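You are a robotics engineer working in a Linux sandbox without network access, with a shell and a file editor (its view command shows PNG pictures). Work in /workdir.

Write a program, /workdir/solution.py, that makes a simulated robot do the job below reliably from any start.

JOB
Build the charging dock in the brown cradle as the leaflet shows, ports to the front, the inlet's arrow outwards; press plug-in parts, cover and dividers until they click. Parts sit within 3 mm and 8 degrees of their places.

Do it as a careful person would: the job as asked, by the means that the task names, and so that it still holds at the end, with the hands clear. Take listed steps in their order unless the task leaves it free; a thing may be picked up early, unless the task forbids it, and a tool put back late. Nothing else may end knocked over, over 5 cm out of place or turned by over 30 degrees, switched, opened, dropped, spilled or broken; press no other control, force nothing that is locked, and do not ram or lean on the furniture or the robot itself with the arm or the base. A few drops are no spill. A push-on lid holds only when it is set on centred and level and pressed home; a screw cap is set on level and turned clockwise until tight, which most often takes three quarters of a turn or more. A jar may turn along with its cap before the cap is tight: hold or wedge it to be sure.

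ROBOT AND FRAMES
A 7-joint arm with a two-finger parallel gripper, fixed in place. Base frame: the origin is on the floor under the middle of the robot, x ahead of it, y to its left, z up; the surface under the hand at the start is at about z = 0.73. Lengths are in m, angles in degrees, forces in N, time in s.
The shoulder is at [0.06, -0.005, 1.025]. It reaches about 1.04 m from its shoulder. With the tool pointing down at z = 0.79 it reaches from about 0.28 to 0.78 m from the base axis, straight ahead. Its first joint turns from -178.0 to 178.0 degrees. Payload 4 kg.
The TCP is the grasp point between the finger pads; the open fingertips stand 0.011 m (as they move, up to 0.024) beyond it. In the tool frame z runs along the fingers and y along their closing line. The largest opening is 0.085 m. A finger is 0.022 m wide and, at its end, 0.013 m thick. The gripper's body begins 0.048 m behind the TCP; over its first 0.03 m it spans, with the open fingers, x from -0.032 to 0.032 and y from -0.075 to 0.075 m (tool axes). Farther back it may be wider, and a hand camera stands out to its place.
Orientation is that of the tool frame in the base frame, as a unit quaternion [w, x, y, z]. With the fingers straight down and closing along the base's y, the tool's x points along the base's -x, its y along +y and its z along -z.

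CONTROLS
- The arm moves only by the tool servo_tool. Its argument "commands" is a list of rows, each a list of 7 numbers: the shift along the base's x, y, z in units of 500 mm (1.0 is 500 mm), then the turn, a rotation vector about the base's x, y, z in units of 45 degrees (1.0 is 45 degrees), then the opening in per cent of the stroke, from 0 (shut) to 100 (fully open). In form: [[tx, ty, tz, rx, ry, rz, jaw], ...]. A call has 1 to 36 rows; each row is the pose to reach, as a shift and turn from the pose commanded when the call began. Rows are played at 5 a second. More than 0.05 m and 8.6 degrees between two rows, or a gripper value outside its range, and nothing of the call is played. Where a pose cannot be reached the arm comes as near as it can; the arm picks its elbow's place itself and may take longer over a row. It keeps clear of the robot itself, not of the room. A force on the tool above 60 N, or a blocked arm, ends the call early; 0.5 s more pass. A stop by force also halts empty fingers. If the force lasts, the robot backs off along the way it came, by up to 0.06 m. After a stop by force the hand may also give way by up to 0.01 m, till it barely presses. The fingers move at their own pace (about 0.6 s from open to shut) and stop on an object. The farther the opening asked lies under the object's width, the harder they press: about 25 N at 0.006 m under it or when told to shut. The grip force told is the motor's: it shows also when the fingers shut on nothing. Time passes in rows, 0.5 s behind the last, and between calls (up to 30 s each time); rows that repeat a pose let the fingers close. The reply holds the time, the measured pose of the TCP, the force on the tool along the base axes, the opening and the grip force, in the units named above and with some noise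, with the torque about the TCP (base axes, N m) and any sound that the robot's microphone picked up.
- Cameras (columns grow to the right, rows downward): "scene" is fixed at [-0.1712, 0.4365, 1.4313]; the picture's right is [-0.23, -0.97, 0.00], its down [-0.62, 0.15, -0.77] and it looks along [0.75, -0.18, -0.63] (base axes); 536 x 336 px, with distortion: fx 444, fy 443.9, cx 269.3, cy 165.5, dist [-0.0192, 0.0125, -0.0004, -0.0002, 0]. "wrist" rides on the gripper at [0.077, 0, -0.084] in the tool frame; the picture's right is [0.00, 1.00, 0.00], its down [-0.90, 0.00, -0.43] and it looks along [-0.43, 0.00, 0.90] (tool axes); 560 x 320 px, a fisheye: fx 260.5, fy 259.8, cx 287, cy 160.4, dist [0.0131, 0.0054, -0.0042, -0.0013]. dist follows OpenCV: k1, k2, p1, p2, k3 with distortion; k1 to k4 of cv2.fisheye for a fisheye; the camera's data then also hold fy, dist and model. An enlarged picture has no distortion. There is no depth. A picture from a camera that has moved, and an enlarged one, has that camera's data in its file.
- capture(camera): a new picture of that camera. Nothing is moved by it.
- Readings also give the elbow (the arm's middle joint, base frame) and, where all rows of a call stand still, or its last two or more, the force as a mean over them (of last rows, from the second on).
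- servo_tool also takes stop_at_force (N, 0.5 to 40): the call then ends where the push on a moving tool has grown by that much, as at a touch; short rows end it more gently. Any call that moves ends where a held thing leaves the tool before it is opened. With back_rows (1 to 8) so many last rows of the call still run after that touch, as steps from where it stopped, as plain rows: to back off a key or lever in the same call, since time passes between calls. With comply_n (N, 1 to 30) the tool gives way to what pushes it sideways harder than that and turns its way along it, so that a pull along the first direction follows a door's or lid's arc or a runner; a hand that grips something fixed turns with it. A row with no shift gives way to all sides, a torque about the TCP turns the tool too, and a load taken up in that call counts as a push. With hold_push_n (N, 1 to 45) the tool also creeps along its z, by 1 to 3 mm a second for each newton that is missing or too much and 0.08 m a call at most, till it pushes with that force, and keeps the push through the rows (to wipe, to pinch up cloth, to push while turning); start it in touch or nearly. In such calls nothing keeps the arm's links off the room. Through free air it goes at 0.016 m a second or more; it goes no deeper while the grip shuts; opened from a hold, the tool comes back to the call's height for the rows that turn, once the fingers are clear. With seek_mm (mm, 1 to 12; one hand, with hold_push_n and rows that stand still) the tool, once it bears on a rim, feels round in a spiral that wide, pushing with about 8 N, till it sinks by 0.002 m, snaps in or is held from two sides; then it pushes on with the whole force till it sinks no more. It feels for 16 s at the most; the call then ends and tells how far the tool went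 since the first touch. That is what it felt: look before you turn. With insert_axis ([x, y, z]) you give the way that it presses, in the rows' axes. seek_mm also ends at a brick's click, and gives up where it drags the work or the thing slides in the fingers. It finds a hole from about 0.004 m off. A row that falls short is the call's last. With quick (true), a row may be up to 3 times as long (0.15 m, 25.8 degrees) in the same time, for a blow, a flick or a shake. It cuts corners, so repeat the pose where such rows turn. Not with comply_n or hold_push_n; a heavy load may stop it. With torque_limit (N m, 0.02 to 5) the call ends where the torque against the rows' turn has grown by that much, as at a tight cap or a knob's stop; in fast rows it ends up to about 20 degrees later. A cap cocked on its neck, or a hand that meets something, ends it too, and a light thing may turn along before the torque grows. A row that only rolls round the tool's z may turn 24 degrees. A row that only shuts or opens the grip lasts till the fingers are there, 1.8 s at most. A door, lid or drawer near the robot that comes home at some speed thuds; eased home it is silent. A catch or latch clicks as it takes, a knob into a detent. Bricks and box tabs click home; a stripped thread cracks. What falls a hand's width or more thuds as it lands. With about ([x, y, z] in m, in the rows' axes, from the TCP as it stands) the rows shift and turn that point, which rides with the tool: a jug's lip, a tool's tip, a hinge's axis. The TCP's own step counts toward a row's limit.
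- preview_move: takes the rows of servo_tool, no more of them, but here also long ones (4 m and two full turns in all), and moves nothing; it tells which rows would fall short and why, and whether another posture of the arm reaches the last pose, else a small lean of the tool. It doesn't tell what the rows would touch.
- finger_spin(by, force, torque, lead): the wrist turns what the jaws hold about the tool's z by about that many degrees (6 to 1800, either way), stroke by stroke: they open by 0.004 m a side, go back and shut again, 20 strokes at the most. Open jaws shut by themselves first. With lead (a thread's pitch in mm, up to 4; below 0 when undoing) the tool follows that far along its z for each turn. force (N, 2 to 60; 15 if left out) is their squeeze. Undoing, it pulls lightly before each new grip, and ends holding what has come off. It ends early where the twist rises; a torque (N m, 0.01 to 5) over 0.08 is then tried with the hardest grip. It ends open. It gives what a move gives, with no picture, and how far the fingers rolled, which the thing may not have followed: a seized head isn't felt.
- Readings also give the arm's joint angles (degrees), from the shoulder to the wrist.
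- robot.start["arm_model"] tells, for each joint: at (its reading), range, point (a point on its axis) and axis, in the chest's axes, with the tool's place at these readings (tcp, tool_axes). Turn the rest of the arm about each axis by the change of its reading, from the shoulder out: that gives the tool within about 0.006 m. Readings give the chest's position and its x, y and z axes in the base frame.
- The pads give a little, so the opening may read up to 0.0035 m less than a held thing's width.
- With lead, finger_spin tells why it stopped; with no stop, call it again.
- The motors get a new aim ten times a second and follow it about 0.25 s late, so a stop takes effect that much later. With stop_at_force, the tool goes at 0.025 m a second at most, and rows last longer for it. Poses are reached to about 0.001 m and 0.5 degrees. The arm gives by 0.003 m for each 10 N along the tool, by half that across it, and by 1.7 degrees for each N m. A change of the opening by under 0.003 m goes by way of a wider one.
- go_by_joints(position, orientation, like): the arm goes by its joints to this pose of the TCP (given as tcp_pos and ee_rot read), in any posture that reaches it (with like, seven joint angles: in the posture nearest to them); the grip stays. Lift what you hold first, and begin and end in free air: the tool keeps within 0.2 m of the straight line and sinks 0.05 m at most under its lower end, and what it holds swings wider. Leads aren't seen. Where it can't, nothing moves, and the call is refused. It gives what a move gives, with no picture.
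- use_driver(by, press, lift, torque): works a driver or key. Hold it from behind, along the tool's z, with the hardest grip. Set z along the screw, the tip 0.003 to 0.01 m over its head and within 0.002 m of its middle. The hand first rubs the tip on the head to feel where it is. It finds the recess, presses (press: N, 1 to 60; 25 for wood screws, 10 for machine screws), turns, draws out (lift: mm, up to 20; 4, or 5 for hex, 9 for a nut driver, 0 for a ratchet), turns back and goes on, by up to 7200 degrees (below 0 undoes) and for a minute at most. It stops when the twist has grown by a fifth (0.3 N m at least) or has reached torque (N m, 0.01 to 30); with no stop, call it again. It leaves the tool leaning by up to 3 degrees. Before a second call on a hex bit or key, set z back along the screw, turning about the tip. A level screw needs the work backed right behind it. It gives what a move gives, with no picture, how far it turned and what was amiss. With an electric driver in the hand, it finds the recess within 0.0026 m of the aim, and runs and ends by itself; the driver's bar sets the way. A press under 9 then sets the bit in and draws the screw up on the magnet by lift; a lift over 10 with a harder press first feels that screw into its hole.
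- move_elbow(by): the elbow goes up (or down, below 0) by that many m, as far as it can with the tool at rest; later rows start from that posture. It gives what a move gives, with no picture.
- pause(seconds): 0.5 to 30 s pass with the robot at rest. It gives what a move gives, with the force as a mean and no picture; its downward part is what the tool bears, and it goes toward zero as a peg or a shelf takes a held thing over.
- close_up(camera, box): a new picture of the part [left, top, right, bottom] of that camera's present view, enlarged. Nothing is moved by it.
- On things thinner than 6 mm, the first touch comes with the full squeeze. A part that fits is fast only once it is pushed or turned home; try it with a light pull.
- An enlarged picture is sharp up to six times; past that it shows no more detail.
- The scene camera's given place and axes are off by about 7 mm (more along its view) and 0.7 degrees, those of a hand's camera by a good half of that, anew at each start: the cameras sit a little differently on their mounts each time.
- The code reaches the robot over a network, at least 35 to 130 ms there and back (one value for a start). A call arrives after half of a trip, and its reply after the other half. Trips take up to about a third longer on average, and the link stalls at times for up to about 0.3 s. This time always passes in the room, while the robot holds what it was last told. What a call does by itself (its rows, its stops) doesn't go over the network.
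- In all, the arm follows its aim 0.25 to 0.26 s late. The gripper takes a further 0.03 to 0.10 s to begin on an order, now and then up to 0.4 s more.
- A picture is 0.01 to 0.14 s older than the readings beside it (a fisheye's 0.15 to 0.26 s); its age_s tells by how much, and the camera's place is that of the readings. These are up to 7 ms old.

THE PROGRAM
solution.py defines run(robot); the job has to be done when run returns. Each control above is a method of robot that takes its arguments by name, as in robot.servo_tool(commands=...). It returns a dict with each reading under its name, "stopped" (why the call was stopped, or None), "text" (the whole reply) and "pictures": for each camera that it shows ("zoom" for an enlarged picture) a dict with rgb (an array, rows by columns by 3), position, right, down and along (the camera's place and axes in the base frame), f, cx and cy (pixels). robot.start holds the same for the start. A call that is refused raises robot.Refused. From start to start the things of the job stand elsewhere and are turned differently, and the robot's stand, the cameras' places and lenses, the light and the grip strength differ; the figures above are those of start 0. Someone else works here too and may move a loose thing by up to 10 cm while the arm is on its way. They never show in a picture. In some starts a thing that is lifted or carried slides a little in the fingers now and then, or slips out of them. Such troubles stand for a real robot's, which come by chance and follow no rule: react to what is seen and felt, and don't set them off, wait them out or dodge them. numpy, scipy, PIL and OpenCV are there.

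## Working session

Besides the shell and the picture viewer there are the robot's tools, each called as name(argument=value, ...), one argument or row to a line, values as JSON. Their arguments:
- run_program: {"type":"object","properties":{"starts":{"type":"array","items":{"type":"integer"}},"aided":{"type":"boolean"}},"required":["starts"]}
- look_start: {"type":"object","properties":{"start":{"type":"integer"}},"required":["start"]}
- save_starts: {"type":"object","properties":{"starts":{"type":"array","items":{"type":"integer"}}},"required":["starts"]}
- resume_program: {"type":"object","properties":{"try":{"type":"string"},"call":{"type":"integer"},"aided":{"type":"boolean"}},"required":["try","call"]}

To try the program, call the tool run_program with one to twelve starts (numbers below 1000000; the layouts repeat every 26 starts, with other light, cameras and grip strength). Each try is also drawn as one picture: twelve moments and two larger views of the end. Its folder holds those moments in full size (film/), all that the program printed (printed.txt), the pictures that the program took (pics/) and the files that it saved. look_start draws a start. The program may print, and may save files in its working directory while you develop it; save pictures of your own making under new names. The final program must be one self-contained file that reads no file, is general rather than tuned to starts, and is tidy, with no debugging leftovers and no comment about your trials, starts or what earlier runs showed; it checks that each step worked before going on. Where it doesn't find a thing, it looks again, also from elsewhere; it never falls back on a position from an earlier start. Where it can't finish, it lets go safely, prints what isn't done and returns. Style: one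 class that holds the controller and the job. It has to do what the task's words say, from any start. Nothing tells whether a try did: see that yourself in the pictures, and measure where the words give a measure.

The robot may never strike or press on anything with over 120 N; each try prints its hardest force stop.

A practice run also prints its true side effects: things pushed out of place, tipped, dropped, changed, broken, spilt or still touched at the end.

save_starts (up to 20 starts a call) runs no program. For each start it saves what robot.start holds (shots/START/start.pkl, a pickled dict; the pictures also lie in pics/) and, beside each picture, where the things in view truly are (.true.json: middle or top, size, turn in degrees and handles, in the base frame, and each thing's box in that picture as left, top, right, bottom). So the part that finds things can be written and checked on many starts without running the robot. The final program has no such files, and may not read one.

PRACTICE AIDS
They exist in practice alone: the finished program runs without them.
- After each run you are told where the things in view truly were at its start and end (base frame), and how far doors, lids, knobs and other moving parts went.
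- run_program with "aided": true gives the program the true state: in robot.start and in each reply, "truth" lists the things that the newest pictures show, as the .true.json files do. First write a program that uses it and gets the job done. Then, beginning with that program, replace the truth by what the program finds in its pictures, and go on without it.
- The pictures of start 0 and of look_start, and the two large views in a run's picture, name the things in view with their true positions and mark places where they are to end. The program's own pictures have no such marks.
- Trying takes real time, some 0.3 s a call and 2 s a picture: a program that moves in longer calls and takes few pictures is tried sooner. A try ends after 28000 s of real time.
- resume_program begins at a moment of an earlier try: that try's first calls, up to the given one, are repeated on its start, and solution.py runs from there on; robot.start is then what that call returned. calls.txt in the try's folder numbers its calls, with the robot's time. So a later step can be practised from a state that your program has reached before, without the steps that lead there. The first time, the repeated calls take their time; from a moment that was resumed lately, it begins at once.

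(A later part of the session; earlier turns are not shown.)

```bash
cd /workdir; cat src/40_grips.py; sed -n 1,260p src/60_job.py
```

```text
# ---------------------------------------------------------------- grips

PAD = np.array([(x, 0, z) for x in np.arange(-10, 11, 2) for z in np.arange(-23.25, 0, 1.5)])
PAD_CELL = 3.0
MARGINS = (6.0, 3.0, 1.7)

# The boxes by which the large parts are held, with the middle of their weight.
HANDLES = dict(case=(np.vstack([span((-25, 25), (-26.7, 26.7), (11, 17.5)), span((-25, 25), (-29, 29), (0, 11))]), (0, 0, 7)),
               cover=(span((-25, 25), (-29, 29), (0, 36)), (0, 0, 24)),
               board=(np.vstack([span((-11.85, 11.85), (4, 18), (1.6, 16.3)), span((-8, 8), (0.75, 21.25), (1.6, 16.8))]), (0, 4, 5)))


def grip_set(rows, own=NO_BOXES, rough=False):
    """Grips from rows of (the tool's pose in the part's frame, width, weakness); own are the part's boxes to keep off."""
    tools, widths, weakness = map(np.array, zip(*rows))
    return Record(tools=tools, widths=widths, weakness=weakness, own=own, rough=rough)


def grazing_grips(shape):
    """Ways to pinch a flat-lying plate by its side edges, with a corner of each fingertip just over the floor."""
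    thickness, width, tall = shape.size
    for side, pitch, height in itertools.product(SIDES, (0, 30, 45, 60), (25, 30, 37)):
        R = turn(2, 90 - 90 * side) @ turn(1, 90 + pitch)
        corner = np.array([side * (thickness / 2 - 0.7), 0, height])
        if height < tall - 3:
            yield pose(corner + 11 * R[:, 0] - tip_of(width) * R[:, 2], R), width, 3 + abs(height - tall / 2) / 20


@functools.cache
def grips_of(kind):
    """The ways to pinch a kind of part between two of its faces."""
    shape = SHAPES[kind]
    handle, weight_at = HANDLES.get(kind, (shape.boxes, shape.boxes[0, :3]))
    hull, rows = corners(handle).reshape(-1, 3), []
    axes = dict(case=(1,), cover=(1,), board=(0, 1)).get(kind, range(3))
    for axis, pitch in itertools.product(axes, range(0, 360, 15)):
        R = np.roll(np.eye(3), axis - 1, 0) @ turn(1, pitch)
        if kind in LARGE and R[2, 2] > -0.7:
            continue
        low, high = (hull @ R[:, 2]).min(), (hull @ R[:, 2]).max()
        depths = np.arange(low + 4.5, min(high + 2, low + 26), 1.75)
        sideways = weight_at @ R[:, 0] + np.array([0, -3, 3, -7, 7] + [-12, 12] * (kind == 'board'))
        tips = np.array([(x, 0, z) for x in sideways for z in depths]) @ R.T
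        over = (np.delete(np.abs((tips[:, None] + PAD @ R.T)[:, :, None] - handle[:, :3]) - handle[:, 3:6], axis, 3) < 0).all(3)
        faces = [np.where(over, s * handle[:, axis] + handle[:, 3 + axis], -99).max(2) for s in SIDES]
        outer = [face.max(1) for face in faces]
        touch = (faces[0] > outer[0][:, None] - 0.3) & (faces[1] > outer[1][:, None] - 0.3) & over.any(2)
        for tip, patch, left, right in zip(tips, touch, *outer):
            if patch.sum() * PAD_CELL >= 15:
                tip[axis], middle = (right - left) / 2, PAD[patch].mean(0)
                lever = np.linalg.norm(np.delete(tip + R @ middle - weight_at, axis) * (1, 1))
                weakness = 70 / (patch.sum() * PAD_CELL) + 0.05 * abs(middle[0]) + lever * (0.1 if kind in LARGE else 0.02)
                rows.append((pose(tip - tip_of(left + right) * R[:, 2], R), left + right, weakness))
    if kind in PLATES:
        rows += grazing_grips(shape)
    rows += [(T @ flat(0, 0, 0, 180), width, weakness) for T, width, weakness in rows]
    return grip_set(rows, shape.boxes[gaps(shape.boxes, handle) > -3] if kind == 'board' else NO_BOXES)


def grabs_of(shape, T):
    """Rough ways to pinch a small part as it lies, with the pads askew to its faces."""
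    rows = []
    for heading, pitch, roll in itertools.product(range(0, 360, 12), range(-60, 61, 15), range(-30, 31, 10)):
        R = T[:3, :3].T @ pointing(heading, pitch) @ turn(0, roll)
        across, (x, _, z) = shape.hull @ R[:, 1], shape.boxes[0, :3] @ R
        width, skew = np.ptp(across), np.degrees(np.arccos(min(np.abs(R[:, 1]).max(), 1)))
        rows += [(pose(R @ (x, across.min() + width / 2, z + beyond - tip_of(width)), R), width, skew / 6 + 6 / (beyond + 1.5))
                 for beyond in (0, 2.5, 5)]
    return grip_set(rows, rough=True)


@functools.cache
def hand_round(width, margin):
    return hand_boxes(min(width + 2 * margin, STROKE), width)


def room_for(tools, widths, margin, around):
    """The clearance of the hand at each of many poses, with its fingers a margin away from widths."""
    hands = np.array([hand_round(width, margin) for width in widths.round(1)])
    return gaps(placed(hands, tools).reshape(-1, 15), around, 7).reshape(len(tools), -1).min(1)


def grip_costs(arm, grips, T, around, among=True):
    """For each grip on a part at a pose: its cost (infinite where it cannot be), the fingers' margin and the arm's posture."""
    tools, around = T @ grips.tools, np.vstack([around, placed(grips.own, T)])
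    costs, best, joints = np.full(len(tools), np.inf), np.zeros(len(tools)), np.zeros((len(tools), 7))
    index = np.nonzero((tools[:, 2, 2] < -0.2) & among)[0]
    q, strain = postures(arm, tools[index])
    joints[index] = q[np.arange(len(index)), strain.argmin(1)]
    on_the_way = [strain_of(arm, poses) for poses in (hovering(tools[index]), flat(0, 0, 45) @ tools[index])]
    strain = np.max([strain.min(1), *on_the_way], 0) + 3 * (1 + tools[index, 2, 2])
    open_yet = np.isfinite(strain)
    for margin in MARGINS:
        index, strain = index[open_yet], strain[open_yet]
        if not len(index):
            break
        room = np.minimum(room_for(tools[index], grips.widths[index], margin, around), margin)
        cost = np.where(room > 0.3, 3 / (np.abs(room) + 0.3) + strain, np.inf)
        best[index] = np.where(cost < costs[index], margin, best[index])
        costs[index] = np.minimum(cost, costs[index])
        open_yet = (room < 0.6 * margin) & (room > 1 - margin)
    return costs, best, joints


def rake_starts(shape, T, way):
    """Poses of the shut hand just behind a small thing, from which it can rake the thing along a level way."""
    heading, pitch, roll, height, aside = np.random.default_rng(0).uniform((0, 0, 0, 0.2, -6), (360, 68, 360, 0.5, 6), (9000, 5)).T
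    R = turns(2, heading) @ turns(1, 180 - pitch) @ turns(2, roll)
    fingers = [(11 * a, b * (8 if back < 5 else 13.5), tip_of(0) - back) for a in SIDES for b in SIDES for back in range(0, 37, 3)]
    hull, points, across = apply(T, shape.hull), fingers @ R.swapaxes(1, 2), np.cross((0, 0, 1), way)
    z = hull[:, 2].min() + height * np.ptp(hull[:, 2]) - points[..., 2].min(1)
    low = points[..., 2] + z[:, None] < hull[:, 2].max() + 1
    behind = (hull @ way).min() - np.where(low, points @ way, -np.inf).max(1) - 4
    beside = apply(T, shape.middle) @ across - np.average(points @ across, 1, low) + aside
    tools = np.tile(np.eye(4), (len(R), 1, 1))
    tools[:, :3, :3], tools[:, :3, 3] = R, np.column_stack([behind, beside, z]) @ np.array([way, across, (0, 0, 1)])
    return tools


# ---------------------------------------------------------------- the controller and the job

REGRIP = 5.0
RAKE_LIFT = 30.0


class Trouble(Exception):
    """A step did not go as planned; it may be tried anew."""


class OutOfSight(Trouble):
    """The hand's camera cannot be brought to see a place."""


class DockBuilder:
    """Finds the parts, plans a grip for each and builds the dock in the leaflet's order. Units: mm, degrees, N."""

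    def __init__(self, robot):
        self.robot = robot
        model = robot.start['arm_model']
        shoulder = np.add(robot.start['chest position'], (*model['point'][0][:2], model['point'][1][2]))
        self.arm = Record(shoulder=1000 * shoulder, limits=np.array(model['range']))
        self.lens = robot.start['pictures']['wrist']
        self.mount = CAMERA_ON_TOOL
        self.opening = STROKE
        self.bench = None
        self.things = [Record(kind=kind, shape=SHAPES[kind], pose=None, seat=None, fell=False, laid=False, failed=[])
                       for kind in [*BY_CRADLE, *(step.kind for step in STEPS)]]
        self.held = None
        self.unseen = NO_BOXES
        self.snaps = 0
        self.surveyed = []
        self.mirages = {}
        self.note(robot.start)
        self.aim = self.tool

    # ------------------------------------------------------------ moving

    def note(self, reply):
        """Takes in the readings of a reply."""
        w, x, y, z = reply['ee_rot']
        self.tool = pose(1000 * np.array(reply['tcp_pos']), Rotation.from_quat([x, y, z, w]).as_matrix())
        self.joints = np.array(reply['joint angles'], float)
        self.width = 1000 * reply['width']
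        self.snaps += 'snap' in reply.get('text', '').partition('heard:')[2].partition('\n')[0]
        self.reply = reply
        return reply

    def play(self, shift, spin, shares, **options):
        """Plays rows that are shares of a shift and a turn, and keeps track of the commanded pose."""
        row = np.concatenate([np.divide(shift, 500), np.divide(spin, 45)])
        commands = [[*(share * row).tolist(), 100 * self.opening / STROKE] for share in shares]
        reply = self.note(self.robot.servo_tool(commands=commands, **options))
        gone = self.tool[:3, 3] - self.aim[:3, 3]
        share = gone @ shift / (np.dot(shift, shift) + 1e-9) if reply['stopped'] else 1
        self.aim = pose(self.aim[:3, 3] + share * np.array(shift), rotation(share * np.array(spin)) @ self.aim[:3, :3])
        astray = np.linalg.norm(self.aim[:3, 3] - self.tool[:3, 3]) > 2.5 + 0.4 * np.linalg.norm(reply['ft_force'])
        if astray or 'now the measured' in reply['text']:
            self.aim = self.tool
        return not reply['stopped']

    def move(self, goal, speed=60, **options):
        """Goes straight to a pose, easing in at the end; returns whether nothing stopped it."""
        shift, spin = goal[:3, 3] - self.aim[:3, 3], rotation_vector(goal[:3, :3] @ self.aim[:3, :3].T)
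        count = int(np.clip(np.ceil(max(np.linalg.norm(shift) / (0.2 * speed), np.linalg.norm(spin) / 5)), 1, 34))
        return self.play(shift, spin, [(i + 0.8) / count for i in range(count)] + [1], **options)

    def feel(self, goal, force, speed):
        """Goes straight towards a pose till the tool meets this force; returns whether it got there."""
        return self.move(goal, speed, stop_at_force=force)

    def rise(self, height, speed=60, **options):
        return self.move(shifted(self.aim, (0, 0, height)), speed, **options)

    def settle(self):
        self.note(self.robot.pause(seconds=0.5))

    def set_opening(self, opening):
        self.opening = float(np.clip(opening, 0, STROKE))
        self.play(np.zeros(3), np.zeros(3), [0])

    def obstacles(self, *but):
        """The boxes of the furniture and of all things that are not in the hand, leaving out some."""
        return np.vstack([placed(np.vstack([TABLE, FURNITURE]), self.bench), self.unseen, self.boxes_of_things(*but)])

    def boxes_of_things(self, *but):
        return np.vstack([NO_BOXES] + [placed(t.shape.boxes, t.pose) for t in self.things
                                       if t.pose is not None and not any(t is o for o in (self.held, *but))])

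    def load(self):
        """The boxes of the hand with what it holds, in the tool's frame."""
        boxes = hand_boxes(self.width)
        return boxes if self.held is None else np.vstack([boxes, placed(self.held.shape.boxes, self.held.in_hand)])

    def path(self, first, second, count):
        """So many stops, each a pose with its joint angles, on the way by the joints from one stop to another."""
        errors = [T[:3, 3] - tool_at(self.arm, q)[:3, 3] for T, q in (first, second)]
        return [(shifted(tool_at(self.arm, q), error), q)
                for error, q in zip(np.linspace(*errors, count), np.linspace(first[1], second[1], count))]

    def overhang(self, T):
        """How far a pose lies outside the part of the table where a falling part could be picked up again."""
        point, (low, high) = apply(inverse(self.bench), T[:3, 3])[:2], np.transpose(WORK_AREA)
        return max((low + 45 - point).max(), (point - high + 45).max(), 0)

    def route(self, goal, joints, over_table):
        """The stops of a clear way by the joints to a pose; None if there is none."""
        load, around = self.load(), self.obstacles()
        leeway = max(self.overhang(self.tool), self.overhang(goal)) + 10 if over_table else np.inf

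        def clear(first, second):
            sweep = np.abs(second[1] - first[1]).max()
            for T, _ in self.path(first, second, int(sweep / 3) + 4)[1:]:
                away = min(length(T[:3, 3] - end[:3, 3]) + 2 * angle_between(T, end) for end in (self.tool, goal))
                if self.overhang(T) > leeway or gap(placed(load, T), around, 45) < min(12 + sweep / 4, 40, away / 4):
                    return False
            return True

        def legs(first, second):
            stops = self.path(first, second, 13)
            points = np.array([T[:3, 3] for T, _ in stops])
            swing = length(points - np.linspace(points[0], points[-1], 13)).max()
            if swing < 150 and points[:, 2].min() > points[[0, -1], 2].min() - 25:
                return [second]
            return legs(first, stops[6]) + legs(stops[6], second)

        def stop(q):
            q = np.clip(q, self.arm.limits[:, 0] + 4, self.arm.limits[:, 1] - 4)
            return tool_at(self.arm, q), q

        ends, E, ways = (self.joints, joints), np.eye(7), [[]]
        for by, joint in itertools.product((6, 12, 20, 30), (3, 5)):
            lifted = [q + by * (E[joint] * np.sign(q[joint]) - E[1]) for q in np.linspace(*ends, 11)]
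            ways += [[stop(lifted[i]) for i in chosen] for chosen in ((5,), (1,), (9,), (0, 10))]
        for shoulder, elbow in ((40, 60), (30, 70), (30, 90), (15, 100), (0, 110)):
            ways.append([stop(np.array([q[0], shoulder, 0, elbow, *q[4:]])) for q in ends])
        for way in ways:
            pairs = list(itertools.pairwise([(self.tool, self.joints), *way, (goal, joints)]))
            if all(clear(*pair) for pair in pairs):
                return [leg for pair in pairs for leg in legs(*pair)]
        return None

    def swing(self, goal, joints):
        """Goes by the joints to a pose, or by rows along that way where this is refused; returns whether it got there."""
        x, y, z, w = Rotation.from_matrix(goal[:3, :3]).as_quat().tolist()
        try:
            self.note(self.robot.go_by_joints(position=(goal[:3, 3] / 1000).tolist(), orientation=[w, x, y, z], like=joints.tolist()))
            self.aim = self.tool if self.reply['stopped'] else pose(goal[:3, 3], self.tool[:3, :3])
        except self.robot.Refused:
            trace('refused', self.joints, joints.round(), goal[:3, 3].round())
            stops = self.path((self.tool, self.joints), (goal, joints), int(np.abs(joints - self.joints).max() / 25) + 2)
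            for T in [T for T, _ in stops[1:-1]] + [goal]:
                if not self.move(T, 120) or length(T[:3, 3] - self.tool[:3, 3]) > 10:
                    break
        if self.reply['stopped']:
            stopped = self.reply['stopped']
            self.rise(15)
            raise Trouble('the arm was stopped on its way: ' + stopped)
        return length(goal[:3, 3] - self.tool[:3, 3]) < 5 and angle_between(goal, self.tool) < 3

    def travel(self, goal, then=()):
        """Goes to a pose through free air, in a posture that also suits the poses that follow it."""
        q, strain = postures(self.arm, [goal, *then], 0)
        jumps = np.abs(np.diff(q, axis=0)).max(2).sum(0) if len(then) else 0
        cost = strain.max(0) + np.abs(q[0] - self.joints).max(1) / 150 + jumps / 60
        cost = np.where(np.isfinite(cost), cost, 100 + strain[0])
        choices = [q[0, i] for i in np.argsort(cost)[:4] if np.isfinite(cost[i])]
        for attempt in range(self.held is None, 3):
            higher = shifted(self.aim, (0, 0, 60))
            if attempt == 2 and choices and higher[2, 3] < TABLE_HEIGHT + 300 and np.isfinite(strain_of(self.arm, higher)):
                self.feel(higher, 10, 60)
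            for joints in choices:
                legs = self.route(goal, joints, over_table=attempt == 0)
                if legs and all(self.swing(*leg) for leg in legs):
                    return
        raise Trouble('there is no clear way for the arm')

    # ------------------------------------------------------------ looking

    def snap(self, point, size):
        """An enlarged picture from the hand, of a field of about this size round a point."""
        local = apply(inverse(self.tool @ self.mount), point)
        distance, lens = np.linalg.norm(local), self.lens
        middle = (lens['cx'], lens['cy']) + lens['f'] * np.arccos(local[2] / distance) * unit(local[:2])
        limit = np.array(lens['rgb'].shape[1::-1])
        half = np.clip(lens['f'] * np.arctan(size / 2 / distance), 40, limit.min() / 2)
        middle = np.clip(middle, half, limit - half)
        picture = self.robot.close_up(camera='wrist', box=[*map(float, middle - half), *map(float, middle + half)])
        picture = picture['pictures']['zoom']
        tool = pose(self.tool[:3, 3], camera_of(picture)[:3, :3] @ CAMERA_ON_TOOL[:3, :3].T)
        hand = grown(finger_boxes(self.width), 1.0 if self.held else 3.0)
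        view = make_view(picture['rgb'], tool @ self.mount, picture['f'], picture['cx'], picture['cy'], distance,
                         placed(hand, inverse(self.mount)))
        view.tool = tool
        return view

    def look(self, points, size, distance, slant=20, unlike=(), but=(), room=20, across=None):
        """Goes to where the hand's camera has a clear view of some points, unlike other views, and takes a picture.

        across is a direction that the view should have, either way round.
        """
        points = np.reshape(points, (-1, 3))
        middle, load, around = points.mean(0), self.load(), self.obstacles(*but)
        options = np.array(list(itertools.product(range(0, 360, 20), (3, 15, 27, 40, 52), (8, 20), (1, 1.3))))
        tools = np.array([outlook(middle, h, s, distance * far, up) for h, s, up, far in options])
        eyes = tools[:, :3, :3] @ CAMERA_ON_TOOL[:3, 3] + tools[:, :3, 3]
        q, strain = postures(self.arm, tools)
        cost = (strain + np.abs(q - self.joints).max(2) / 100).min(1)
        cost += np.abs(options[:, 1] - slant) / 15 + options[:, 2] / 20 + 4 * options[:, 3]
        if across is not None:
            cost += 15 * np.maximum(0.6 - np.abs(unit(eyes - middle) @ across), 0)
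        for view in unlike:
            apart = np.degrees(np.arccos(np.clip(unit(eyes - middle) @ unit(view.camera[:3, 3] - middle), -1, 1)))
            turned = np.array([angle_between(T, view.tool) for T in tools])
            cost += np.maximum(40 - apart, 0) / 4 + np.maximum(80 - turned, 0) / (30 if size > 200 else 100)
        usable = []
        for i in np.argsort(cost):
            if np.isinf(cost[i]) or len(usable) > 2 and cost[i] > sorted(usable)[2][0]:
                break
            if gap(placed(load, tools[i]), self.obstacles(), room + 1) > room:
                usable.append((cost[i] + 8 * hidden(points, eyes[i], around).mean(), i))
        for _, i in sorted(usable)[:3]:
            try:
                self.travel(tools[i])
                self.settle()
                return self.snap(middle, size)
            except Trouble as trouble:
                print('Looking from elsewhere:', trouble)
        raise OutOfSight('there is no place to look from')

    def find_bench(self):
        """The cradle's rough pose, from the fixed camera."""
        rows, columns = self.robot.start['pictures']['scene']['rgb'].shape[:2]
        picture = self.robot.close_up(camera='scene', box=[0, 0, columns, rows])['pictures']['zoom']
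        views = [make_view(picture['rgb'], camera_of(picture), picture['f'], picture['cx'], picture['cy'], 1000)]
        seeds = peaks(views, 'brown', level_grid(np.eye(4), (-900, 1000), (-1000, 1000), TABLE_HEIGHT + 12, 8), 70)
        starts = [flat(x, y, TABLE_HEIGHT, yaw) for x, y, _ in seeds[:5] for yaw in range(0, 360, 20)]
        best = climb(BENCH, starts, views, (30, 15, 8, 4), 1) if starts else None
        return best[0] if starts and likeness(BENCH, best, views, 3)[0] > 0.85 else None

    def survey(self):
        """Pictures of the whole work area, each part of it from two sides that differ from those of the last time."""
        middles = apply(self.bench, STATIONS) + (0, 0, 10)
        views = [[view] for view in self.surveyed] or [[] for _ in STATIONS]
        order = range(len(STATIONS))
        for i, slant in [(i, 10) for i in order] + [(i, 33) for i in order[::-1]]:
            views[i].append(self.look(middles[i], 280, 260, slant, views[i], room=40))
        self.surveyed = [Record(camera=v[-1].camera, tool=v[-1].tool) for v in views]
        return [view for pair in views for view in pair[-2:]]

    # ------------------------------------------------------------ knowing where things are

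    def all_of(self, *kinds):
        return [thing for thing in self.things if thing.kind in kinds]

    def one(self, kind):
        return self.all_of(kind)[0]
```

```bash
cd /workdir; sed -n 260,500p src/60_job.py
```

```text
    def loose(self, *kinds):
        return [thing for thing in self.all_of(*kinds or COUNTS) if not thing.seat]

    def seek(self, kind, count, views, area, *but):
        """Up to count things of a kind in views of an area, apart from the known ones."""
        level = ('cradle', 'tray') + ('case', 'cover') * (kind not in LARGE)
        bases = [t for t in self.things if t.pose is not None and (t.kind in level or t.seat) and not any(t is o for o in but)]
        ground = [placed(TABLE, self.bench)] + [placed(t.shape.boxes, t.pose) for t in bases]
        firm = ground[:1] + [boxes for t, boxes in zip(bases, ground[1:]) if t.kind == 'cradle']
        seats = [s for s in STANDS + STEPS if s.host == 'tray' or self.one(s.host).seat] if kind in PLATES else []
        slots = [[place.pose @ pose(R=turn(1, lean)) for lean in (0, -7, 7, -14, 14)] for place in self.places_for(seats, kind, False)
                 if gap(placed(SHAPES[kind].boxes, place.pose), self.boxes_of_things(*self.all_of(*LARGE, 'cradle'), *but)) > 0]
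        world = Record(ground=np.vstack(ground), firm=np.vstack(firm), loose=self.boxes_of_things(*bases, *but), slots=slots,
                       screens=self.obstacles(*but)[1:], mirages=self.mirages.get(kind, ()))
        return search(kind, count, views, area, world)

    def find_workplace(self):
        """Finds the cradle, the tray and the leaflet, calibrates the hand's camera on them and takes stock."""
        self.bench = self.find_bench()
        if self.bench is None:
            raise Trouble('the cradle was not found')
        cradle, tray, leaflet = map(self.one, BY_CRADLE)
        for thing in (cradle, tray, leaflet):
            thing.pose = self.bench @ BY_CRADLE[thing.kind]
        self.unseen = placed(span(*WORK_AREA, (0, 65)), self.bench)
        views = self.survey()
        views.append(self.look(apply(tray.pose, (0, 20, 14)), 240, 250, slant=52, room=25))
        for thing in (cradle, tray):
            thing.pose = climb(thing.shape, nearby(thing.shape, thing.pose, views), views, (5, 2.5), 1)[0]
        for reach in (8, 5, 8, 5):
            self.mount = calibrate([cradle, tray], views, self.mount, (reach, 0.75 * reach, 3.5, 3, 2, 1.2, 0.8))
            borne_out = min(support(t.shape, t.pose, views_of(t.shape, t.pose, views)) for t in (cradle, tray))
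            trace('calibrated', differ(CAMERA_ON_TOOL, self.mount), '%.2f' % borne_out)
            if reach < 8 and borne_out > 0.65:
                break
        if borne_out < 0.55:
            raise Trouble("the hand's camera could not be calibrated")
        self.bench, self.unseen = cradle.pose, NO_BOXES
        guesses = nearby(leaflet.shape, self.bench @ BY_CRADLE['leaflet'], views)
        leaflet.pose = best_fit(leaflet.shape, guesses, views, NO_BOXES, LEVEL, (5, 3, 1.5))[1]
        self.take_stock(views)
        if any(thing.pose is None for thing in self.things):
            self.take_stock(self.survey())

    def find_tray(self, views):
        """Brings the tray's pose up to date, if these pictures show it."""
        tray = self.one('tray')
        near, screens = views_of(tray.shape, tray.pose, views), self.boxes_of_things(tray)
        found = [best_fit(tray.shape, [tray.pose], near, screens, LEVEL, (4, 2, 1.2, 0.7))]
        if found[0][0] < 0.7:
            found += self.seek('tray', 1, views, level_grid(self.bench, *WORK_AREA, 0, 6), tray, *self.loose())
        trace('tray', *['%.2f %s' % (score, differ(tray.pose, T)) for score, T in found])
        score, T = max(found, key=lambda f: f[0])
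        tray.pose = T if score > 0.5 else tray.pose

    def take_stock(self, views):
        """Checks the loose things against pictures of the whole work area, and looks there for the missing ones."""
        self.find_tray(views)
        for thing in self.loose():
            if thing.pose is not None:
                near, screens = views_of(thing.shape, thing.pose, views), self.boxes_of_things(thing)
                score, T = best_fit(thing.shape, [thing.pose], near, screens, STANDING)
                thing.pose = T if score > 0.55 else None
        for kind in COUNTS:
            missing = [thing for thing in self.loose(kind) if thing.pose is None]
            found = self.seek(kind, len(missing), views, level_grid(self.bench, *WORK_AREA, 0, 3)) if missing else ()
            for thing, (score, T) in zip(missing, found):
                trace('found', kind, '%.2f' % score, apply(T, thing.shape.middle).round())
                thing.pose = T if score > 0.45 else None

    def search_near(self, thing):
        """Looks for a thing within a hand's length of where it was."""
        x, y, _ = apply(inverse(self.bench) @ thing.pose, thing.shape.middle)
        point = apply(self.bench, (*np.clip((x, y), *np.transpose(WORK_AREA) + [[60], [-60]]), 0))
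        thing.pose, thing.laid, views = None, False, []
        for slant in (10, 30, 30):
            views.append(self.look(point + (0, 0, 10), 330, 280, slant, views, room=40))
        tray = self.one('tray')
        if plumb(point[None], placed(tray.shape.boxes, tray.pose)).any():
            self.find_tray(views)
        reach = 130 + thing.shape.size.max() / 2
        for score, T in self.seek(thing.kind, 1, views, level_grid(flat(*point), *[(-reach, reach)] * 2, 0, 3)):
            trace('found near', thing.kind, '%.2f' % score, apply(T, thing.shape.middle).round())
            thing.pose = T if score > 0.5 else None

    def locate(self, thing):
        """Makes sure of a loose thing's pose, searching farther and farther if it is gone; returns close pictures of it."""
        views, thing.fell = None, False
        if thing.pose is not None:
            views = self.inspect(thing)
            if not views:
                print(f'The {thing.kind} is not where it was; looking round.')
                self.search_near(thing)
                views = thing.pose is not None and self.inspect(thing)
        if not views:
            thing.pose = None
            self.take_stock(self.survey())
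            views = thing.pose is not None and self.inspect(thing)
        if not views:
            raise Trouble(f'the {thing.kind} was not found')
        return views

    def inspect(self, thing):
        """Looks closely at a loose thing till its pose is sure; returns the pictures, or None if it is not there."""
        shape, views = thing.shape, []
        size, distance = (1.25 * shape.size[0], 240) if thing.kind in LARGE else (60 + shape.size.max(), 180)
        sided = thing.kind not in EITHER_WAY
        for slant in (15, 38, 38, 27):
            points = apply(thing.pose, shape.middle + 0.45 * shape.size * SIGNS)
            across = thing.pose[:3, TELLING_AXES[thing.kind]] if views and thing.kind in TELLING_AXES else None
            try:
                views.append(self.look(points, size, distance, slant, views, [thing], across=across))
            except OutOfSight:
                break
            if len(views) < 2:
                continue
            area = level_grid(flat(*points.mean(0)[:2], self.bench[2, 3]), *[(-size / 3, size / 3)] * 2, 0, 2)
            found = self.seek(thing.kind, 1, views, area, thing)
            screens = self.obstacles(thing)[1:]
            score, T = max(found + [best_fit(shape, [thing.pose], views, screens, odds=lambda T: 0.97)], key=lambda f: f[0])
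            if score < 0.3 + 0.2 * (len(views) > 2):
                trace('inspect', thing.kind, '%.2f' % score)
                break
            if score > 0.5:
                thing.pose, sure = T, not sided or lead(thing.kind, T, views, screens) > 0.05
                trace('inspect', thing.kind, '%.2f lead %.2f' % (score, lead(thing.kind, T, views, screens)))
                if score > (0.69, 0.64, 0.55)[len(views) - 2] and (sure or len(views) == 4 and thing.kind not in LARGE):
                    return views
        self.mirages.setdefault(thing.kind, []).append(apply(thing.pose, shape.middle))
        return None

    # ------------------------------------------------------------ planning

    def places_for(self, seats, kind, turned):
        """The seats of a kind that are free, as places; with turned, each of them either way round."""
        places = []
        for seat, yaw in itertools.product([s for s in seats if s.kind == kind], (0, 180) if turned else (0,)):
            host = self.one(seat.host)
            places.append(Record(host=host, seat=seat, local=seat.pose @ flat(0, 0, 0, yaw)))
            places[-1].pose = host.pose @ places[-1].local
        return places

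    def free_stands(self, thing):
        """Slots of the tray in which a thing can be stood, the roomiest first."""
        places, others = self.places_for(STANDS, thing.kind, True), self.boxes_of_things(thing, self.one('tray'))
        room = [gap(placed(thing.shape.boxes, p.pose), others, 22) for p in places]
        return [places[i] for i in np.argsort(np.negative(room), kind='stable') if room[i] > 8][:8]

    def free_spots(self, thing, as_it_is):
        """Batch after batch of places on the bare table where a thing can be laid, as it is or else on a steady face."""
        shape, others = thing.shape, self.obstacles(thing)[1:]
        steady = FACES_DOWN[3:5] if thing.kind in PLATES else FACES_DOWN[thing.kind in BLADED:]
        nearest = max(steady, key=lambda R: R[2] @ thing.pose[2, :3])
        attitudes = np.unique([nearest] + steady[:thing.kind not in LARGE + PLATES], axis=0)
        grid = level_grid(self.bench, (-335, 320), (-205, 150), 0, 10).reshape(-1, 3)
        for radius, first_yaw in ((540, 0), (660, 22), (600, 11), (450, 34)):
            awkward, places = np.abs(length((grid - self.arm.shoulder)[:, :2]) - radius) / 60, []
            fresh = np.ones(len(grid), bool)
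            for R, yaw in itertools.product([thing.pose[:3, :3]] if as_it_is else attitudes, range(first_yaw, 360, 45)):
                T = flat(0, 0, 0, yaw) @ resting(shape, R)
                room = gaps(placed(box(shape.middle, shape.size), T) + np.pad(grid, ((0, 0), (0, 12))), others, 50)
                best = np.argmax(room / 6 - awkward)
                if room[best] > 10:
                    places.append(Record(host=None, seat=None, pose=shifted(T, grid[best])))
                    fresh &= length(grid - grid[best]) > 60
            grid = grid[fresh] if fresh.any() else grid
            yield places

    def plan(self, thing, goals, grips):
        """The first move on the best way of bringing a thing to one of some places; without any, of putting it aside."""
        around = self.obstacles(thing)
        weakness = grips.weakness + sum(4 * (np.abs(grips.tools - T)[:, :3] / (0.3, 0.3, 0.3, 6) < 1).all((1, 2)) for T in thing.failed)

        def rate(place, among=True):
            place.costs, place.margins, place.joints = grip_costs(self.arm, grips, place.pose, around, among)
            if place.seat and place.seat.clicks:
                place.costs += 6 * (1 + (place.pose @ grips.tools)[:, 2, 2])
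            return place

        def best_move(start, places):
            moves = [Record(cost=np.inf)]
            for place in places:
                costs = start.costs + weakness + np.abs(place.joints - start.joints).max(1) / 150 + place.costs + place.rest
                i = costs.argmin()
                moves.append(Record(cost=costs[i], place=place, grip=grips.tools[i], width=grips.widths[i], rough=grips.rough,
                                    margins=(start.margins[i], place.margins[i]), risk=(start.costs + weakness)[i]))
            return min(moves, key=lambda move: move.cost)

        start = Record(pose=thing.pose, seat=None, costs=np.zeros(1), margins=np.zeros(1), joints=self.joints)
        if thing is not self.held and np.isinf(rate(start).costs).all():
            return None
        for goal in goals:
            rate(goal).rest = 4 * REGRIP * (np.abs(grips.tools[:, 0, 2]) > 0.3) * (thing.kind in PLATES)
        places, move = list(goals), best_move(start, goals)
        batches = itertools.chain([[] if grips.rough else self.free_stands(thing)], self.free_spots(thing, grips.rough))
        for enough in (2, 3.7, 6, 8, 12):
            if move.cost < enough * REGRIP:
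                break
            onward = list(places)
            for place in next(batches):
                rate(place, True if goals else np.isfinite(start.costs))
                lying = place.host is None and abs(place.pose[2, 2]) < 0.9
                place.rest = REGRIP + (best_move(place, onward).cost if goals else REGRIP * lying)
                places.append(place)
            move = best_move(start, places)
        return move if np.isfinite(move.cost) else None

    def plan_raking(self, thing):
        """The hand's first and last pose for raking a small thing to where it has more room and is nearer to the arm."""
        around, strokes = self.obstacles(thing), []
        for heading in range(0, 360, 20):
            way = turn(2, heading)[:, 0]
            stops = [shifted(thing.pose, distance * way + (0, 0, 2)) for distance in range(0, 101, 10)]
            rooms = np.array([gap(placed(thing.shape.boxes, T), around[1:], 40) for T in stops])
            merits = rooms / 6 - np.array([abs(length((T[:3, 3] - self.arm.shoulder)[:2]) - 540) / 40 + self.overhang(T) / 10 for T in stops])
            merits[np.minimum.accumulate(rooms) < min(rooms[0], 2) - 0.5] = -np.inf
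            distance = 10 * merits.argmax()
            if distance < 20:
                continue
            tools, stroke = rake_starts(thing.shape, thing.pose, way), distance * way
            costs = 3 * (1 + tools[:, 2, 2]) + 3 * np.abs(np.cross(tools[:, :3, :2].swapaxes(1, 2), way)[..., 2]).min(1)
            for shift in (np.zeros(3), (0, 0, RAKE_LIFT), stroke / 2, stroke, stroke + (0, 0, 2 * RAKE_LIFT)):
                costs += strain_of(self.arm, pose(shift) @ tools) / 5
                best = np.argsort(costs)[:min(1200, np.isfinite(costs).sum())]
                tools, costs = tools[best], costs[best]
                if len(tools):
                    room = room_for(pose(shift) @ tools, np.zeros(len(tools)), 0, around)
                    costs += np.where(room > 0.5, 1 / (np.abs(room) + 0.3), np.inf)
            if np.isfinite(costs).any():
                strokes.append((costs.min() - merits.max(), tools[costs.argmin()], shifted(tools[costs.argmin()], stroke)))
        return min(strokes, key=lambda found: found[0])[1:] if strokes else None
```

```bash
cd /workdir; cat src/70_handle.py
```

```text
    # ------------------------------------------------------------ handling

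    def confirm(self, thing, views):
        """Looks at a thing from over it, sharpens its pose and returns whether it is still there."""
        shape, screens = thing.shape, self.obstacles(thing)[1:]
        self.settle()
        view = self.snap(apply(thing.pose, shape.middle), 60 + shape.size.max())
        score, T = best_fit(shape, [thing.pose], [view], screens, (1, 1, 0.5, 1, 1, 3))
        trace('hover', thing.kind, 'verdict %.2f' % score, 'change', differ(thing.pose, T, at=shape.middle), 'view', view.number)
        if score < 0.45 or np.linalg.norm(apply(T, shape.middle) - apply(thing.pose, shape.middle)) > 2:
            return False
        T = fit(shape, thing.pose, views + [view], screens, (1.2, 0.7))
        if angle_between(T, levelled(shape, T)) < 2.5:
            T = fit(shape, levelled(shape, T), views + [view], screens, (0.7,), (levelled(shape, T), np.eye(3), (2, 2, 2, 0.1, 0.1, 3)))
        thing.pose = T
        return True

    def let_go(self, opening):
        """Opens the fingers and draws them away."""
        self.set_opening(opening)
        self.held = None
        self.move(drawn_back(self.aim), 40)
        self.rise(18)

    def pick(self, thing, move, views):
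        """Grips a thing as planned and lifts it."""
        opening = move.width + 2 * move.margins[0]
        self.set_opening(opening)
        self.travel(hovering(thing.pose @ move.grip), [thing.pose @ move.grip])
        if not self.confirm(thing, views):
            raise Trouble(f'the {thing.kind} has moved')
        goal, grazing = thing.pose @ move.grip, lies_flat(thing.kind, thing.pose)
        self.move(drawn_back(goal), 50)
        self.feel(shifted(goal, (0, 0, grazing)), 5, 20)
        if length(self.tool[:3, 3] - goal[:3, 3]) > 2 + grazing:
            self.let_go(opening)
            raise Trouble(f'the fingers met something at the {thing.kind}')
        if grazing:
            if not self.feel(shifted(goal, (0, 0, -6)), 2.5, 8):
                goal[2, 3] = self.tool[2, 3] + 0.4 - goal[2, 2] * (tip_of(move.width) - tip_of(opening))
            self.move(goal, 20)
        self.set_opening(0)
        self.settle()
        trace('gripped', thing.kind, 'width %.1f for %.1f' % (self.width, move.width), 'off', differ(goal, self.tool))
        least = thing.shape.size.min() if move.rough else move.width
        if not least - min(3, least / 2) < self.width < move.width + 1.5:
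            self.let_go(opening)
            raise Trouble(f'the fingers did not close well on the {thing.kind}')
        thing.in_hand = shifted(inverse(move.grip), (inverse(self.tool) @ goal)[:3, 3] * (1, 0, 1))
        self.held, thing.width = thing, self.width
        if not self.rise(18, 25, stop_at_force=12) and self.holds():
            self.let_go(opening)
            raise Trouble(f'the {thing.kind} is stuck')
        self.rise(27)

    def holds(self):
        """Whether the held thing is still between the fingers; notes where it is, or where it fell."""
        thing = self.held
        thing.pose = self.tool @ thing.in_hand
        if self.width > 0.5 * min(thing.width, thing.shape.size.min()):
            return True
        print(f'The {thing.kind} has slipped out.')
        self.held, thing.fell = None, True
        thing.pose = shifted(thing.pose, (0, 0, self.bench[2, 3] + 10 - apply(thing.pose, thing.shape.middle)[2]))
        return False

    def refit(self, host, view):
        """Brings the pose of a thing that takes a part up to date."""
        screens = np.vstack([self.obstacles(host)[1:], placed(self.held.shape.boxes, view.tool @ self.held.in_hand)])
        play = 4 if host.kind == 'tray' else 1.5
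        T = fit(host.shape, host.pose, [view], screens, (play, play / 2, 0.7, 0.7), (host.pose, np.eye(3), (play / 2, play / 2, 0.02, 0.01, 0.01, 0.4)))
        trace('refit', host.kind, differ(host.pose, T), '%.2f' % support(host.shape, T, [view], screens))
        if host.kind == 'tray' and support(host.shape, T, [view], screens) < 0.3:
            self.find_tray(self.survey())
            raise Trouble('the tray was not where it had been')
        host.pose = T
        view.items = [(host.kind, T), (self.held.kind, self.held.pose)]  #dev
        trace('slide', true_slide(self.held.kind, self.held.pose, view.tool), 'view', view.number)

    def insert(self, goal, seat):
        """Lowers the held thing into its seat, feeling for the way in; returns whether it is home."""
        snaps = self.snaps

        def height():
            return self.tool[2, 3] - goal[2, 3]

        def home():
            return self.snaps > snaps if seat.clicks else height() < seat.depth / 2

        def press(force):
            if self.feel(shifted(self.aim, (0, 0, -height() - 4 - 0.35 * force)), force, 8):
                self.move(shifted(self.aim, (0, 0, self.tool[2, 3] - self.aim[2, 3])), 20)

        def wriggle(force, reach):
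            self.play(np.zeros(3), np.zeros(3), [0] * 3, hold_push_n=force, seek_mm=reach, insert_axis=[0, 0, -1])

        def short_by(low, high):
            return not home() and low < height() < high and self.held and self.holds()

        if self.feel(shifted(goal, (0, 0, seat.depth + 4)), 4, 25):
            press(4)
        if short_by(-9, seat.depth - 0.5):
            press(10 if seat.clicks else 7)
        if short_by(seat.depth - 1.5, seat.depth + 8):
            wriggle(8, 3)
        for force in (16, 24) if seat.clicks else (7,):
            if short_by(-9, seat.depth - 0.5):
                press(force)
        if short_by(-9, seat.depth + 8):
            wriggle(16 if seat.clicks else 8, 4)
        if home() and not seat.clicks and height() > 1.5:
            press(6)
        return home()

    def stand(self, goal, seat):
        """Tries the held thing in a slot of the tray, lightly since the tray slides; returns whether it has gone in."""
        along = unit(np.cross(goal[:3, 1], (0, 0, 1)))
        offsets = sorted(itertools.product(np.arange(-6, 7) * 0.7, (0, -0.8, 0.8)), key=lambda o: abs(o[0]) + 3 * abs(o[1]))
        heights = {}

        def lower(offset):
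            over = shifted(goal, offset[0] * along + offset[1] * np.cross(along, (0, 0, 1)))
            if heights:
                self.rise(seat.depth + 2.5, 30)
                self.move(shifted(over, (0, 0, self.aim[2, 3] - over[2, 3])), 30)
            elif not self.feel(shifted(over, (0, 0, seat.depth + 4)), 3, 25):
                return self.tool[2, 3] - goal[2, 3]
            self.feel(shifted(over, (0, 0, -10)), 3, 10)
            return self.tool[2, 3] - goal[2, 3]

        for offset in offsets[:23]:
            heights[offset] = lower(offset)
            best = min(heights, key=heights.get)
            if not self.holds():
                break
            if heights[best] < max(seat.depth - 1.5, max(heights.values()) - 0.6 * seat.depth):
                return best is offset or lower(best) < heights[best] + 1.5
        return False

    def put(self, thing, move):
        """Sets the held thing down at its planned place, presses it home if it clicks there, and lets go."""
        place, seat = move.place, move.place.seat
        for attempt in range(3):
            goal = place.pose @ inverse(thing.in_hand)
            above = shifted(goal, (0, 0, 28 + (seat.depth if seat else 6)))
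            if attempt:
                self.rise(above[2, 3] - self.aim[2, 3], 25)
            else:
                self.travel(above, [goal])
            self.settle()
            if not self.held or not self.holds():
                raise Trouble(f'the {thing.kind} is no longer in the hand')
            if not seat:
                self.goal = goal  #dev
                if self.feel(shifted(goal, (0, 0, 8)), 3, 25):
                    self.feel(shifted(goal, (0, 0, -10)), 3, 10)
                break
            self.refit(place.host, self.snap(apply(thing.pose, thing.shape.middle) - (0, 0, 15), 130))
            place.pose = place.host.pose @ place.local
            goal = place.pose @ inverse(thing.in_hand)
            self.goal = goal  #dev
            self.move(shifted(goal, (0, 0, self.aim[2, 3] - goal[2, 3])), 40)
            if (self.stand if seat.host == 'tray' else self.insert)(goal, seat):
                break
        else:
            self.rise(40, 25)
            raise Trouble(f'the {thing.kind} would not go into the {seat.host}')
        self.goal = None  #dev
        trace('put', thing.kind, differ(place.pose, self.tool @ thing.in_hand))
        self.let_go(max(thing.width, move.width) + 2 * move.margins[1])
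        thing.pose, thing.laid = place.pose, not seat

    def is_seated(self, thing):
        """Looks from over a thing, and in doubt from the sides, whether it sits where it should."""
        shape, screens, size = thing.shape, self.obstacles(thing)[1:], 60 + thing.shape.size.max()
        middle = apply(thing.pose, shape.middle)
        self.settle()
        views = [self.snap(middle, size)]
        while True:
            score, T = best_fit(shape, [thing.pose], views, screens, (1, 1, 0.05, 0.1, 0.1, 1.5))
            trace('after', thing.kind, differ(thing.pose, T), '%.2f %.2f lead %.2f' % (support(shape, T, views, screens), score, lead(thing.kind, T, views, screens)), 'view', views[-1].number)
            views[-1].items = [(thing.kind, T)]  #dev
            near = np.linalg.norm(T[:3, 3] - thing.pose[:3, 3]) < 2.5 and angle_between(T, thing.pose) < 5
            right_way = lead(thing.kind, T, views, screens) > (0.08 if thing.kind == 'inlet' else -0.05)
            if near and score > 0.35 and support(shape, T, views, screens) > 0.5 and (right_way or thing.kind in EITHER_WAY):
                thing.pose = T if thing.kind in LARGE else thing.pose
                return True
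            if len(views) == 3:
                return False
            views.append(self.look(apply(thing.pose, shape.hull), size, 200, 20, views, [thing]))

    def shift(self, thing, move, views):
        """Carries out a move; after a trouble with it, the same grip is shunned."""
        trace('plan', thing.kind, '>', move.place.seat and move.place.seat.host, 'rough' * move.rough, 'cost %.1f' % move.cost, 'w %.1f' % move.width, 'margins', np.array(move.margins),
              'tilts %.0f %.0f' % tuple(180 - tilt_of(T @ move.grip) for T in (thing.pose, move.place.pose)))
        thing.failed.append(move.grip)
        thing.laid = False
        self.pick(thing, move, views)
        self.put(thing, move)
        thing.failed.pop()

    def put_aside(self):
        """Sets down whatever is still in the hand."""
        self.settle()
        if self.held and self.holds():
            thing = self.held
            grip = [(inverse(thing.in_hand), thing.width, 0)]
            move = self.plan(thing, [], grip_set(grip)) or self.plan(thing, [], grip_set(grip, rough=True))
            if move is None:
                raise Trouble(f'there is no place to put the {thing.kind} down')
            self.put(thing, move)

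    # ------------------------------------------------------------ the job

    def next_move(self, thing, goals):
        """A move towards the goals, or else one that brings the thing out to where it can be gripped well."""
        if lies_flat(thing.kind, thing.pose):
            thing.pose = bedded(thing.shape, thing.pose, self.obstacles(thing))
        options = [thing.pose]
        if thing.kind == 'wall' and thing.pose[2, 2] < 0.7:
            options.append(thing.pose @ pose(2 * thing.shape.middle, turn(0, 180)))
        moves = []
        for T in options:
            thing.pose = T
            moves.append(self.plan(thing, goals, grips_of(thing.kind)))
        move, thing.pose = min(zip(moves, options), key=lambda found: found[0].cost if found[0] else np.inf)
        if (move is None or move.risk > 2.6 * REGRIP) and thing.kind not in LARGE and not thing.laid:
            move = self.plan(thing, [], grabs_of(thing.shape, thing.pose)) or move
        return move

    def rake(self, thing, start, end):
        """Pushes a thing over the table with the shut fingers."""
        trace('rake', thing.kind, start[:3, 3].round(), end[:3, 3].round(), start[:3, 2])
        self.set_opening(0)
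        self.travel(shifted(end, (0, 0, 2 * RAKE_LIFT)), [start, end])
        if self.feel(shifted(start, (0, 0, RAKE_LIFT)), 4, 25) and self.feel(start, 4, 25):
            self.feel(end, 8, 25)
            thing.pose = shifted(thing.pose, (self.tool[:3, 3] - start[:3, 3]) * (1, 1, 0))
            self.move(shifted(self.aim, 6 * unit(start[:3, 3] - end[:3, 3])), 25)
        self.rise(RAKE_LIFT)
        self.move(shifted(end, (0, 0, 2 * RAKE_LIFT)))
        self.set_opening(STROKE / 2)
        thing.laid = False

    def make_room(self, thing):
        """Puts aside a close neighbour of a thing that cannot be gripped, or else rakes the thing out."""
        boxes = placed(thing.shape.boxes, thing.pose)
        others = [(gap(boxes, placed(t.shape.boxes, t.pose), 80), t) for t in self.loose() if t is not thing and t.pose is not None]
        stroke = thing.kind not in LARGE and self.plan_raking(thing)
        for distance, other in sorted(others, key=lambda found: found[0])[:3]:
            if distance < (25 if stroke else 80):
                views = self.locate(other)
                move = self.next_move(other, [])
                if move:
                    return self.shift(other, move, views)
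        if not stroke:
            raise Trouble(f'there is no way to grip the {thing.kind}')
        return self.rake(thing, *stroke)

    def bring(self, thing, step=None):
        """Brings a thing to a step's seat, regripping it on the way if need be; without a step, puts it aside."""
        for _ in range(6):
            views = self.locate(thing)
            goals = self.places_for([step], thing.kind, thing.kind in EITHER_WAY) if step else []
            if any(np.abs(apply(thing.pose, thing.shape.hull) - apply(g.pose, thing.shape.hull)).max() < 1.5 for g in goals):
                return
            move = self.next_move(thing, goals)
            if move is None:
                self.make_room(thing)
                continue
            self.shift(thing, move, views)
            if step is None or move.place.seat is step:
                return
        raise Trouble(f'the {thing.kind} could not be brought to its place')

    def fit_part(self, step):
        """Does one step of the leaflet."""
        self.put_aside()
        for thing in self.loose():
            if thing.fell:
                self.locate(thing)
        shape = SHAPES[step.kind]
        room = placed(box(shape.middle + (0, 0, 20), shape.size + (10, 10, 40)), self.one(step.host).pose @ step.pose)
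        for thing in self.loose():
            if thing.kind != step.kind and thing.pose is not None and gap(placed(thing.shape.boxes, thing.pose), room) < 0:
                self.bring(thing)

        def trouble_with(thing):
            if thing.pose is None:
                return np.inf
            boxes = placed(thing.shape.boxes, thing.pose)
            return len(thing.failed) + tilt_of(thing.pose) / 90 - gap(boxes, self.obstacles(thing, self.one('tray'))[1:]) / 25 - 9 * (gap(boxes, room, 40) < 40)

        thing = min(self.loose(step.kind), key=trouble_with)
        self.bring(thing, step)
        if not self.is_seated(thing):
            raise Trouble(f'the {thing.kind} does not sit in its place')
        thing.seat = step

    def persist(self, task, *arguments, tries):
        """Does a task, anew after each trouble; returns whether it was done."""
        for _ in range(tries):
            try:
                task(*arguments)
                return True
            except (Trouble, self.robot.Refused) as trouble:
                print('Trouble:', trouble)
        return False

    def release(self):
        """Lowers the held thing where it is till it bears on something, and lets go."""
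        self.feel(shifted(self.aim, (0, 0, self.bench[2, 3] - self.aim[2, 3])), 3, 25)
        self.let_go(self.width + 12)

    def retire(self):
        """Lets go and takes the hand away from the work."""
        if not self.persist(self.put_aside, tries=2) and self.held:
            self.release()
        self.travel(min((outlook(apply(self.bench, (0, -40, 0)), heading, 15, 340, 0) for heading in range(0, 360, 30)),
                        key=lambda T: strain_of(self.arm, T)[0] + angle_between(T, self.tool) / 90))

    def build(self):
        to_do = list(STEPS)
        if self.persist(self.find_workplace, tries=3):
            while to_do and self.persist(self.fit_part, to_do[0], tries=9):
                to_do.pop(0)
            self.persist(self.retire, tries=2)
        print('Not fitted: ' + ', '.join(step.kind for step in to_do) if to_do else 'The dock is built.')


def run(robot):
    DockBuilder(robot).build()
```

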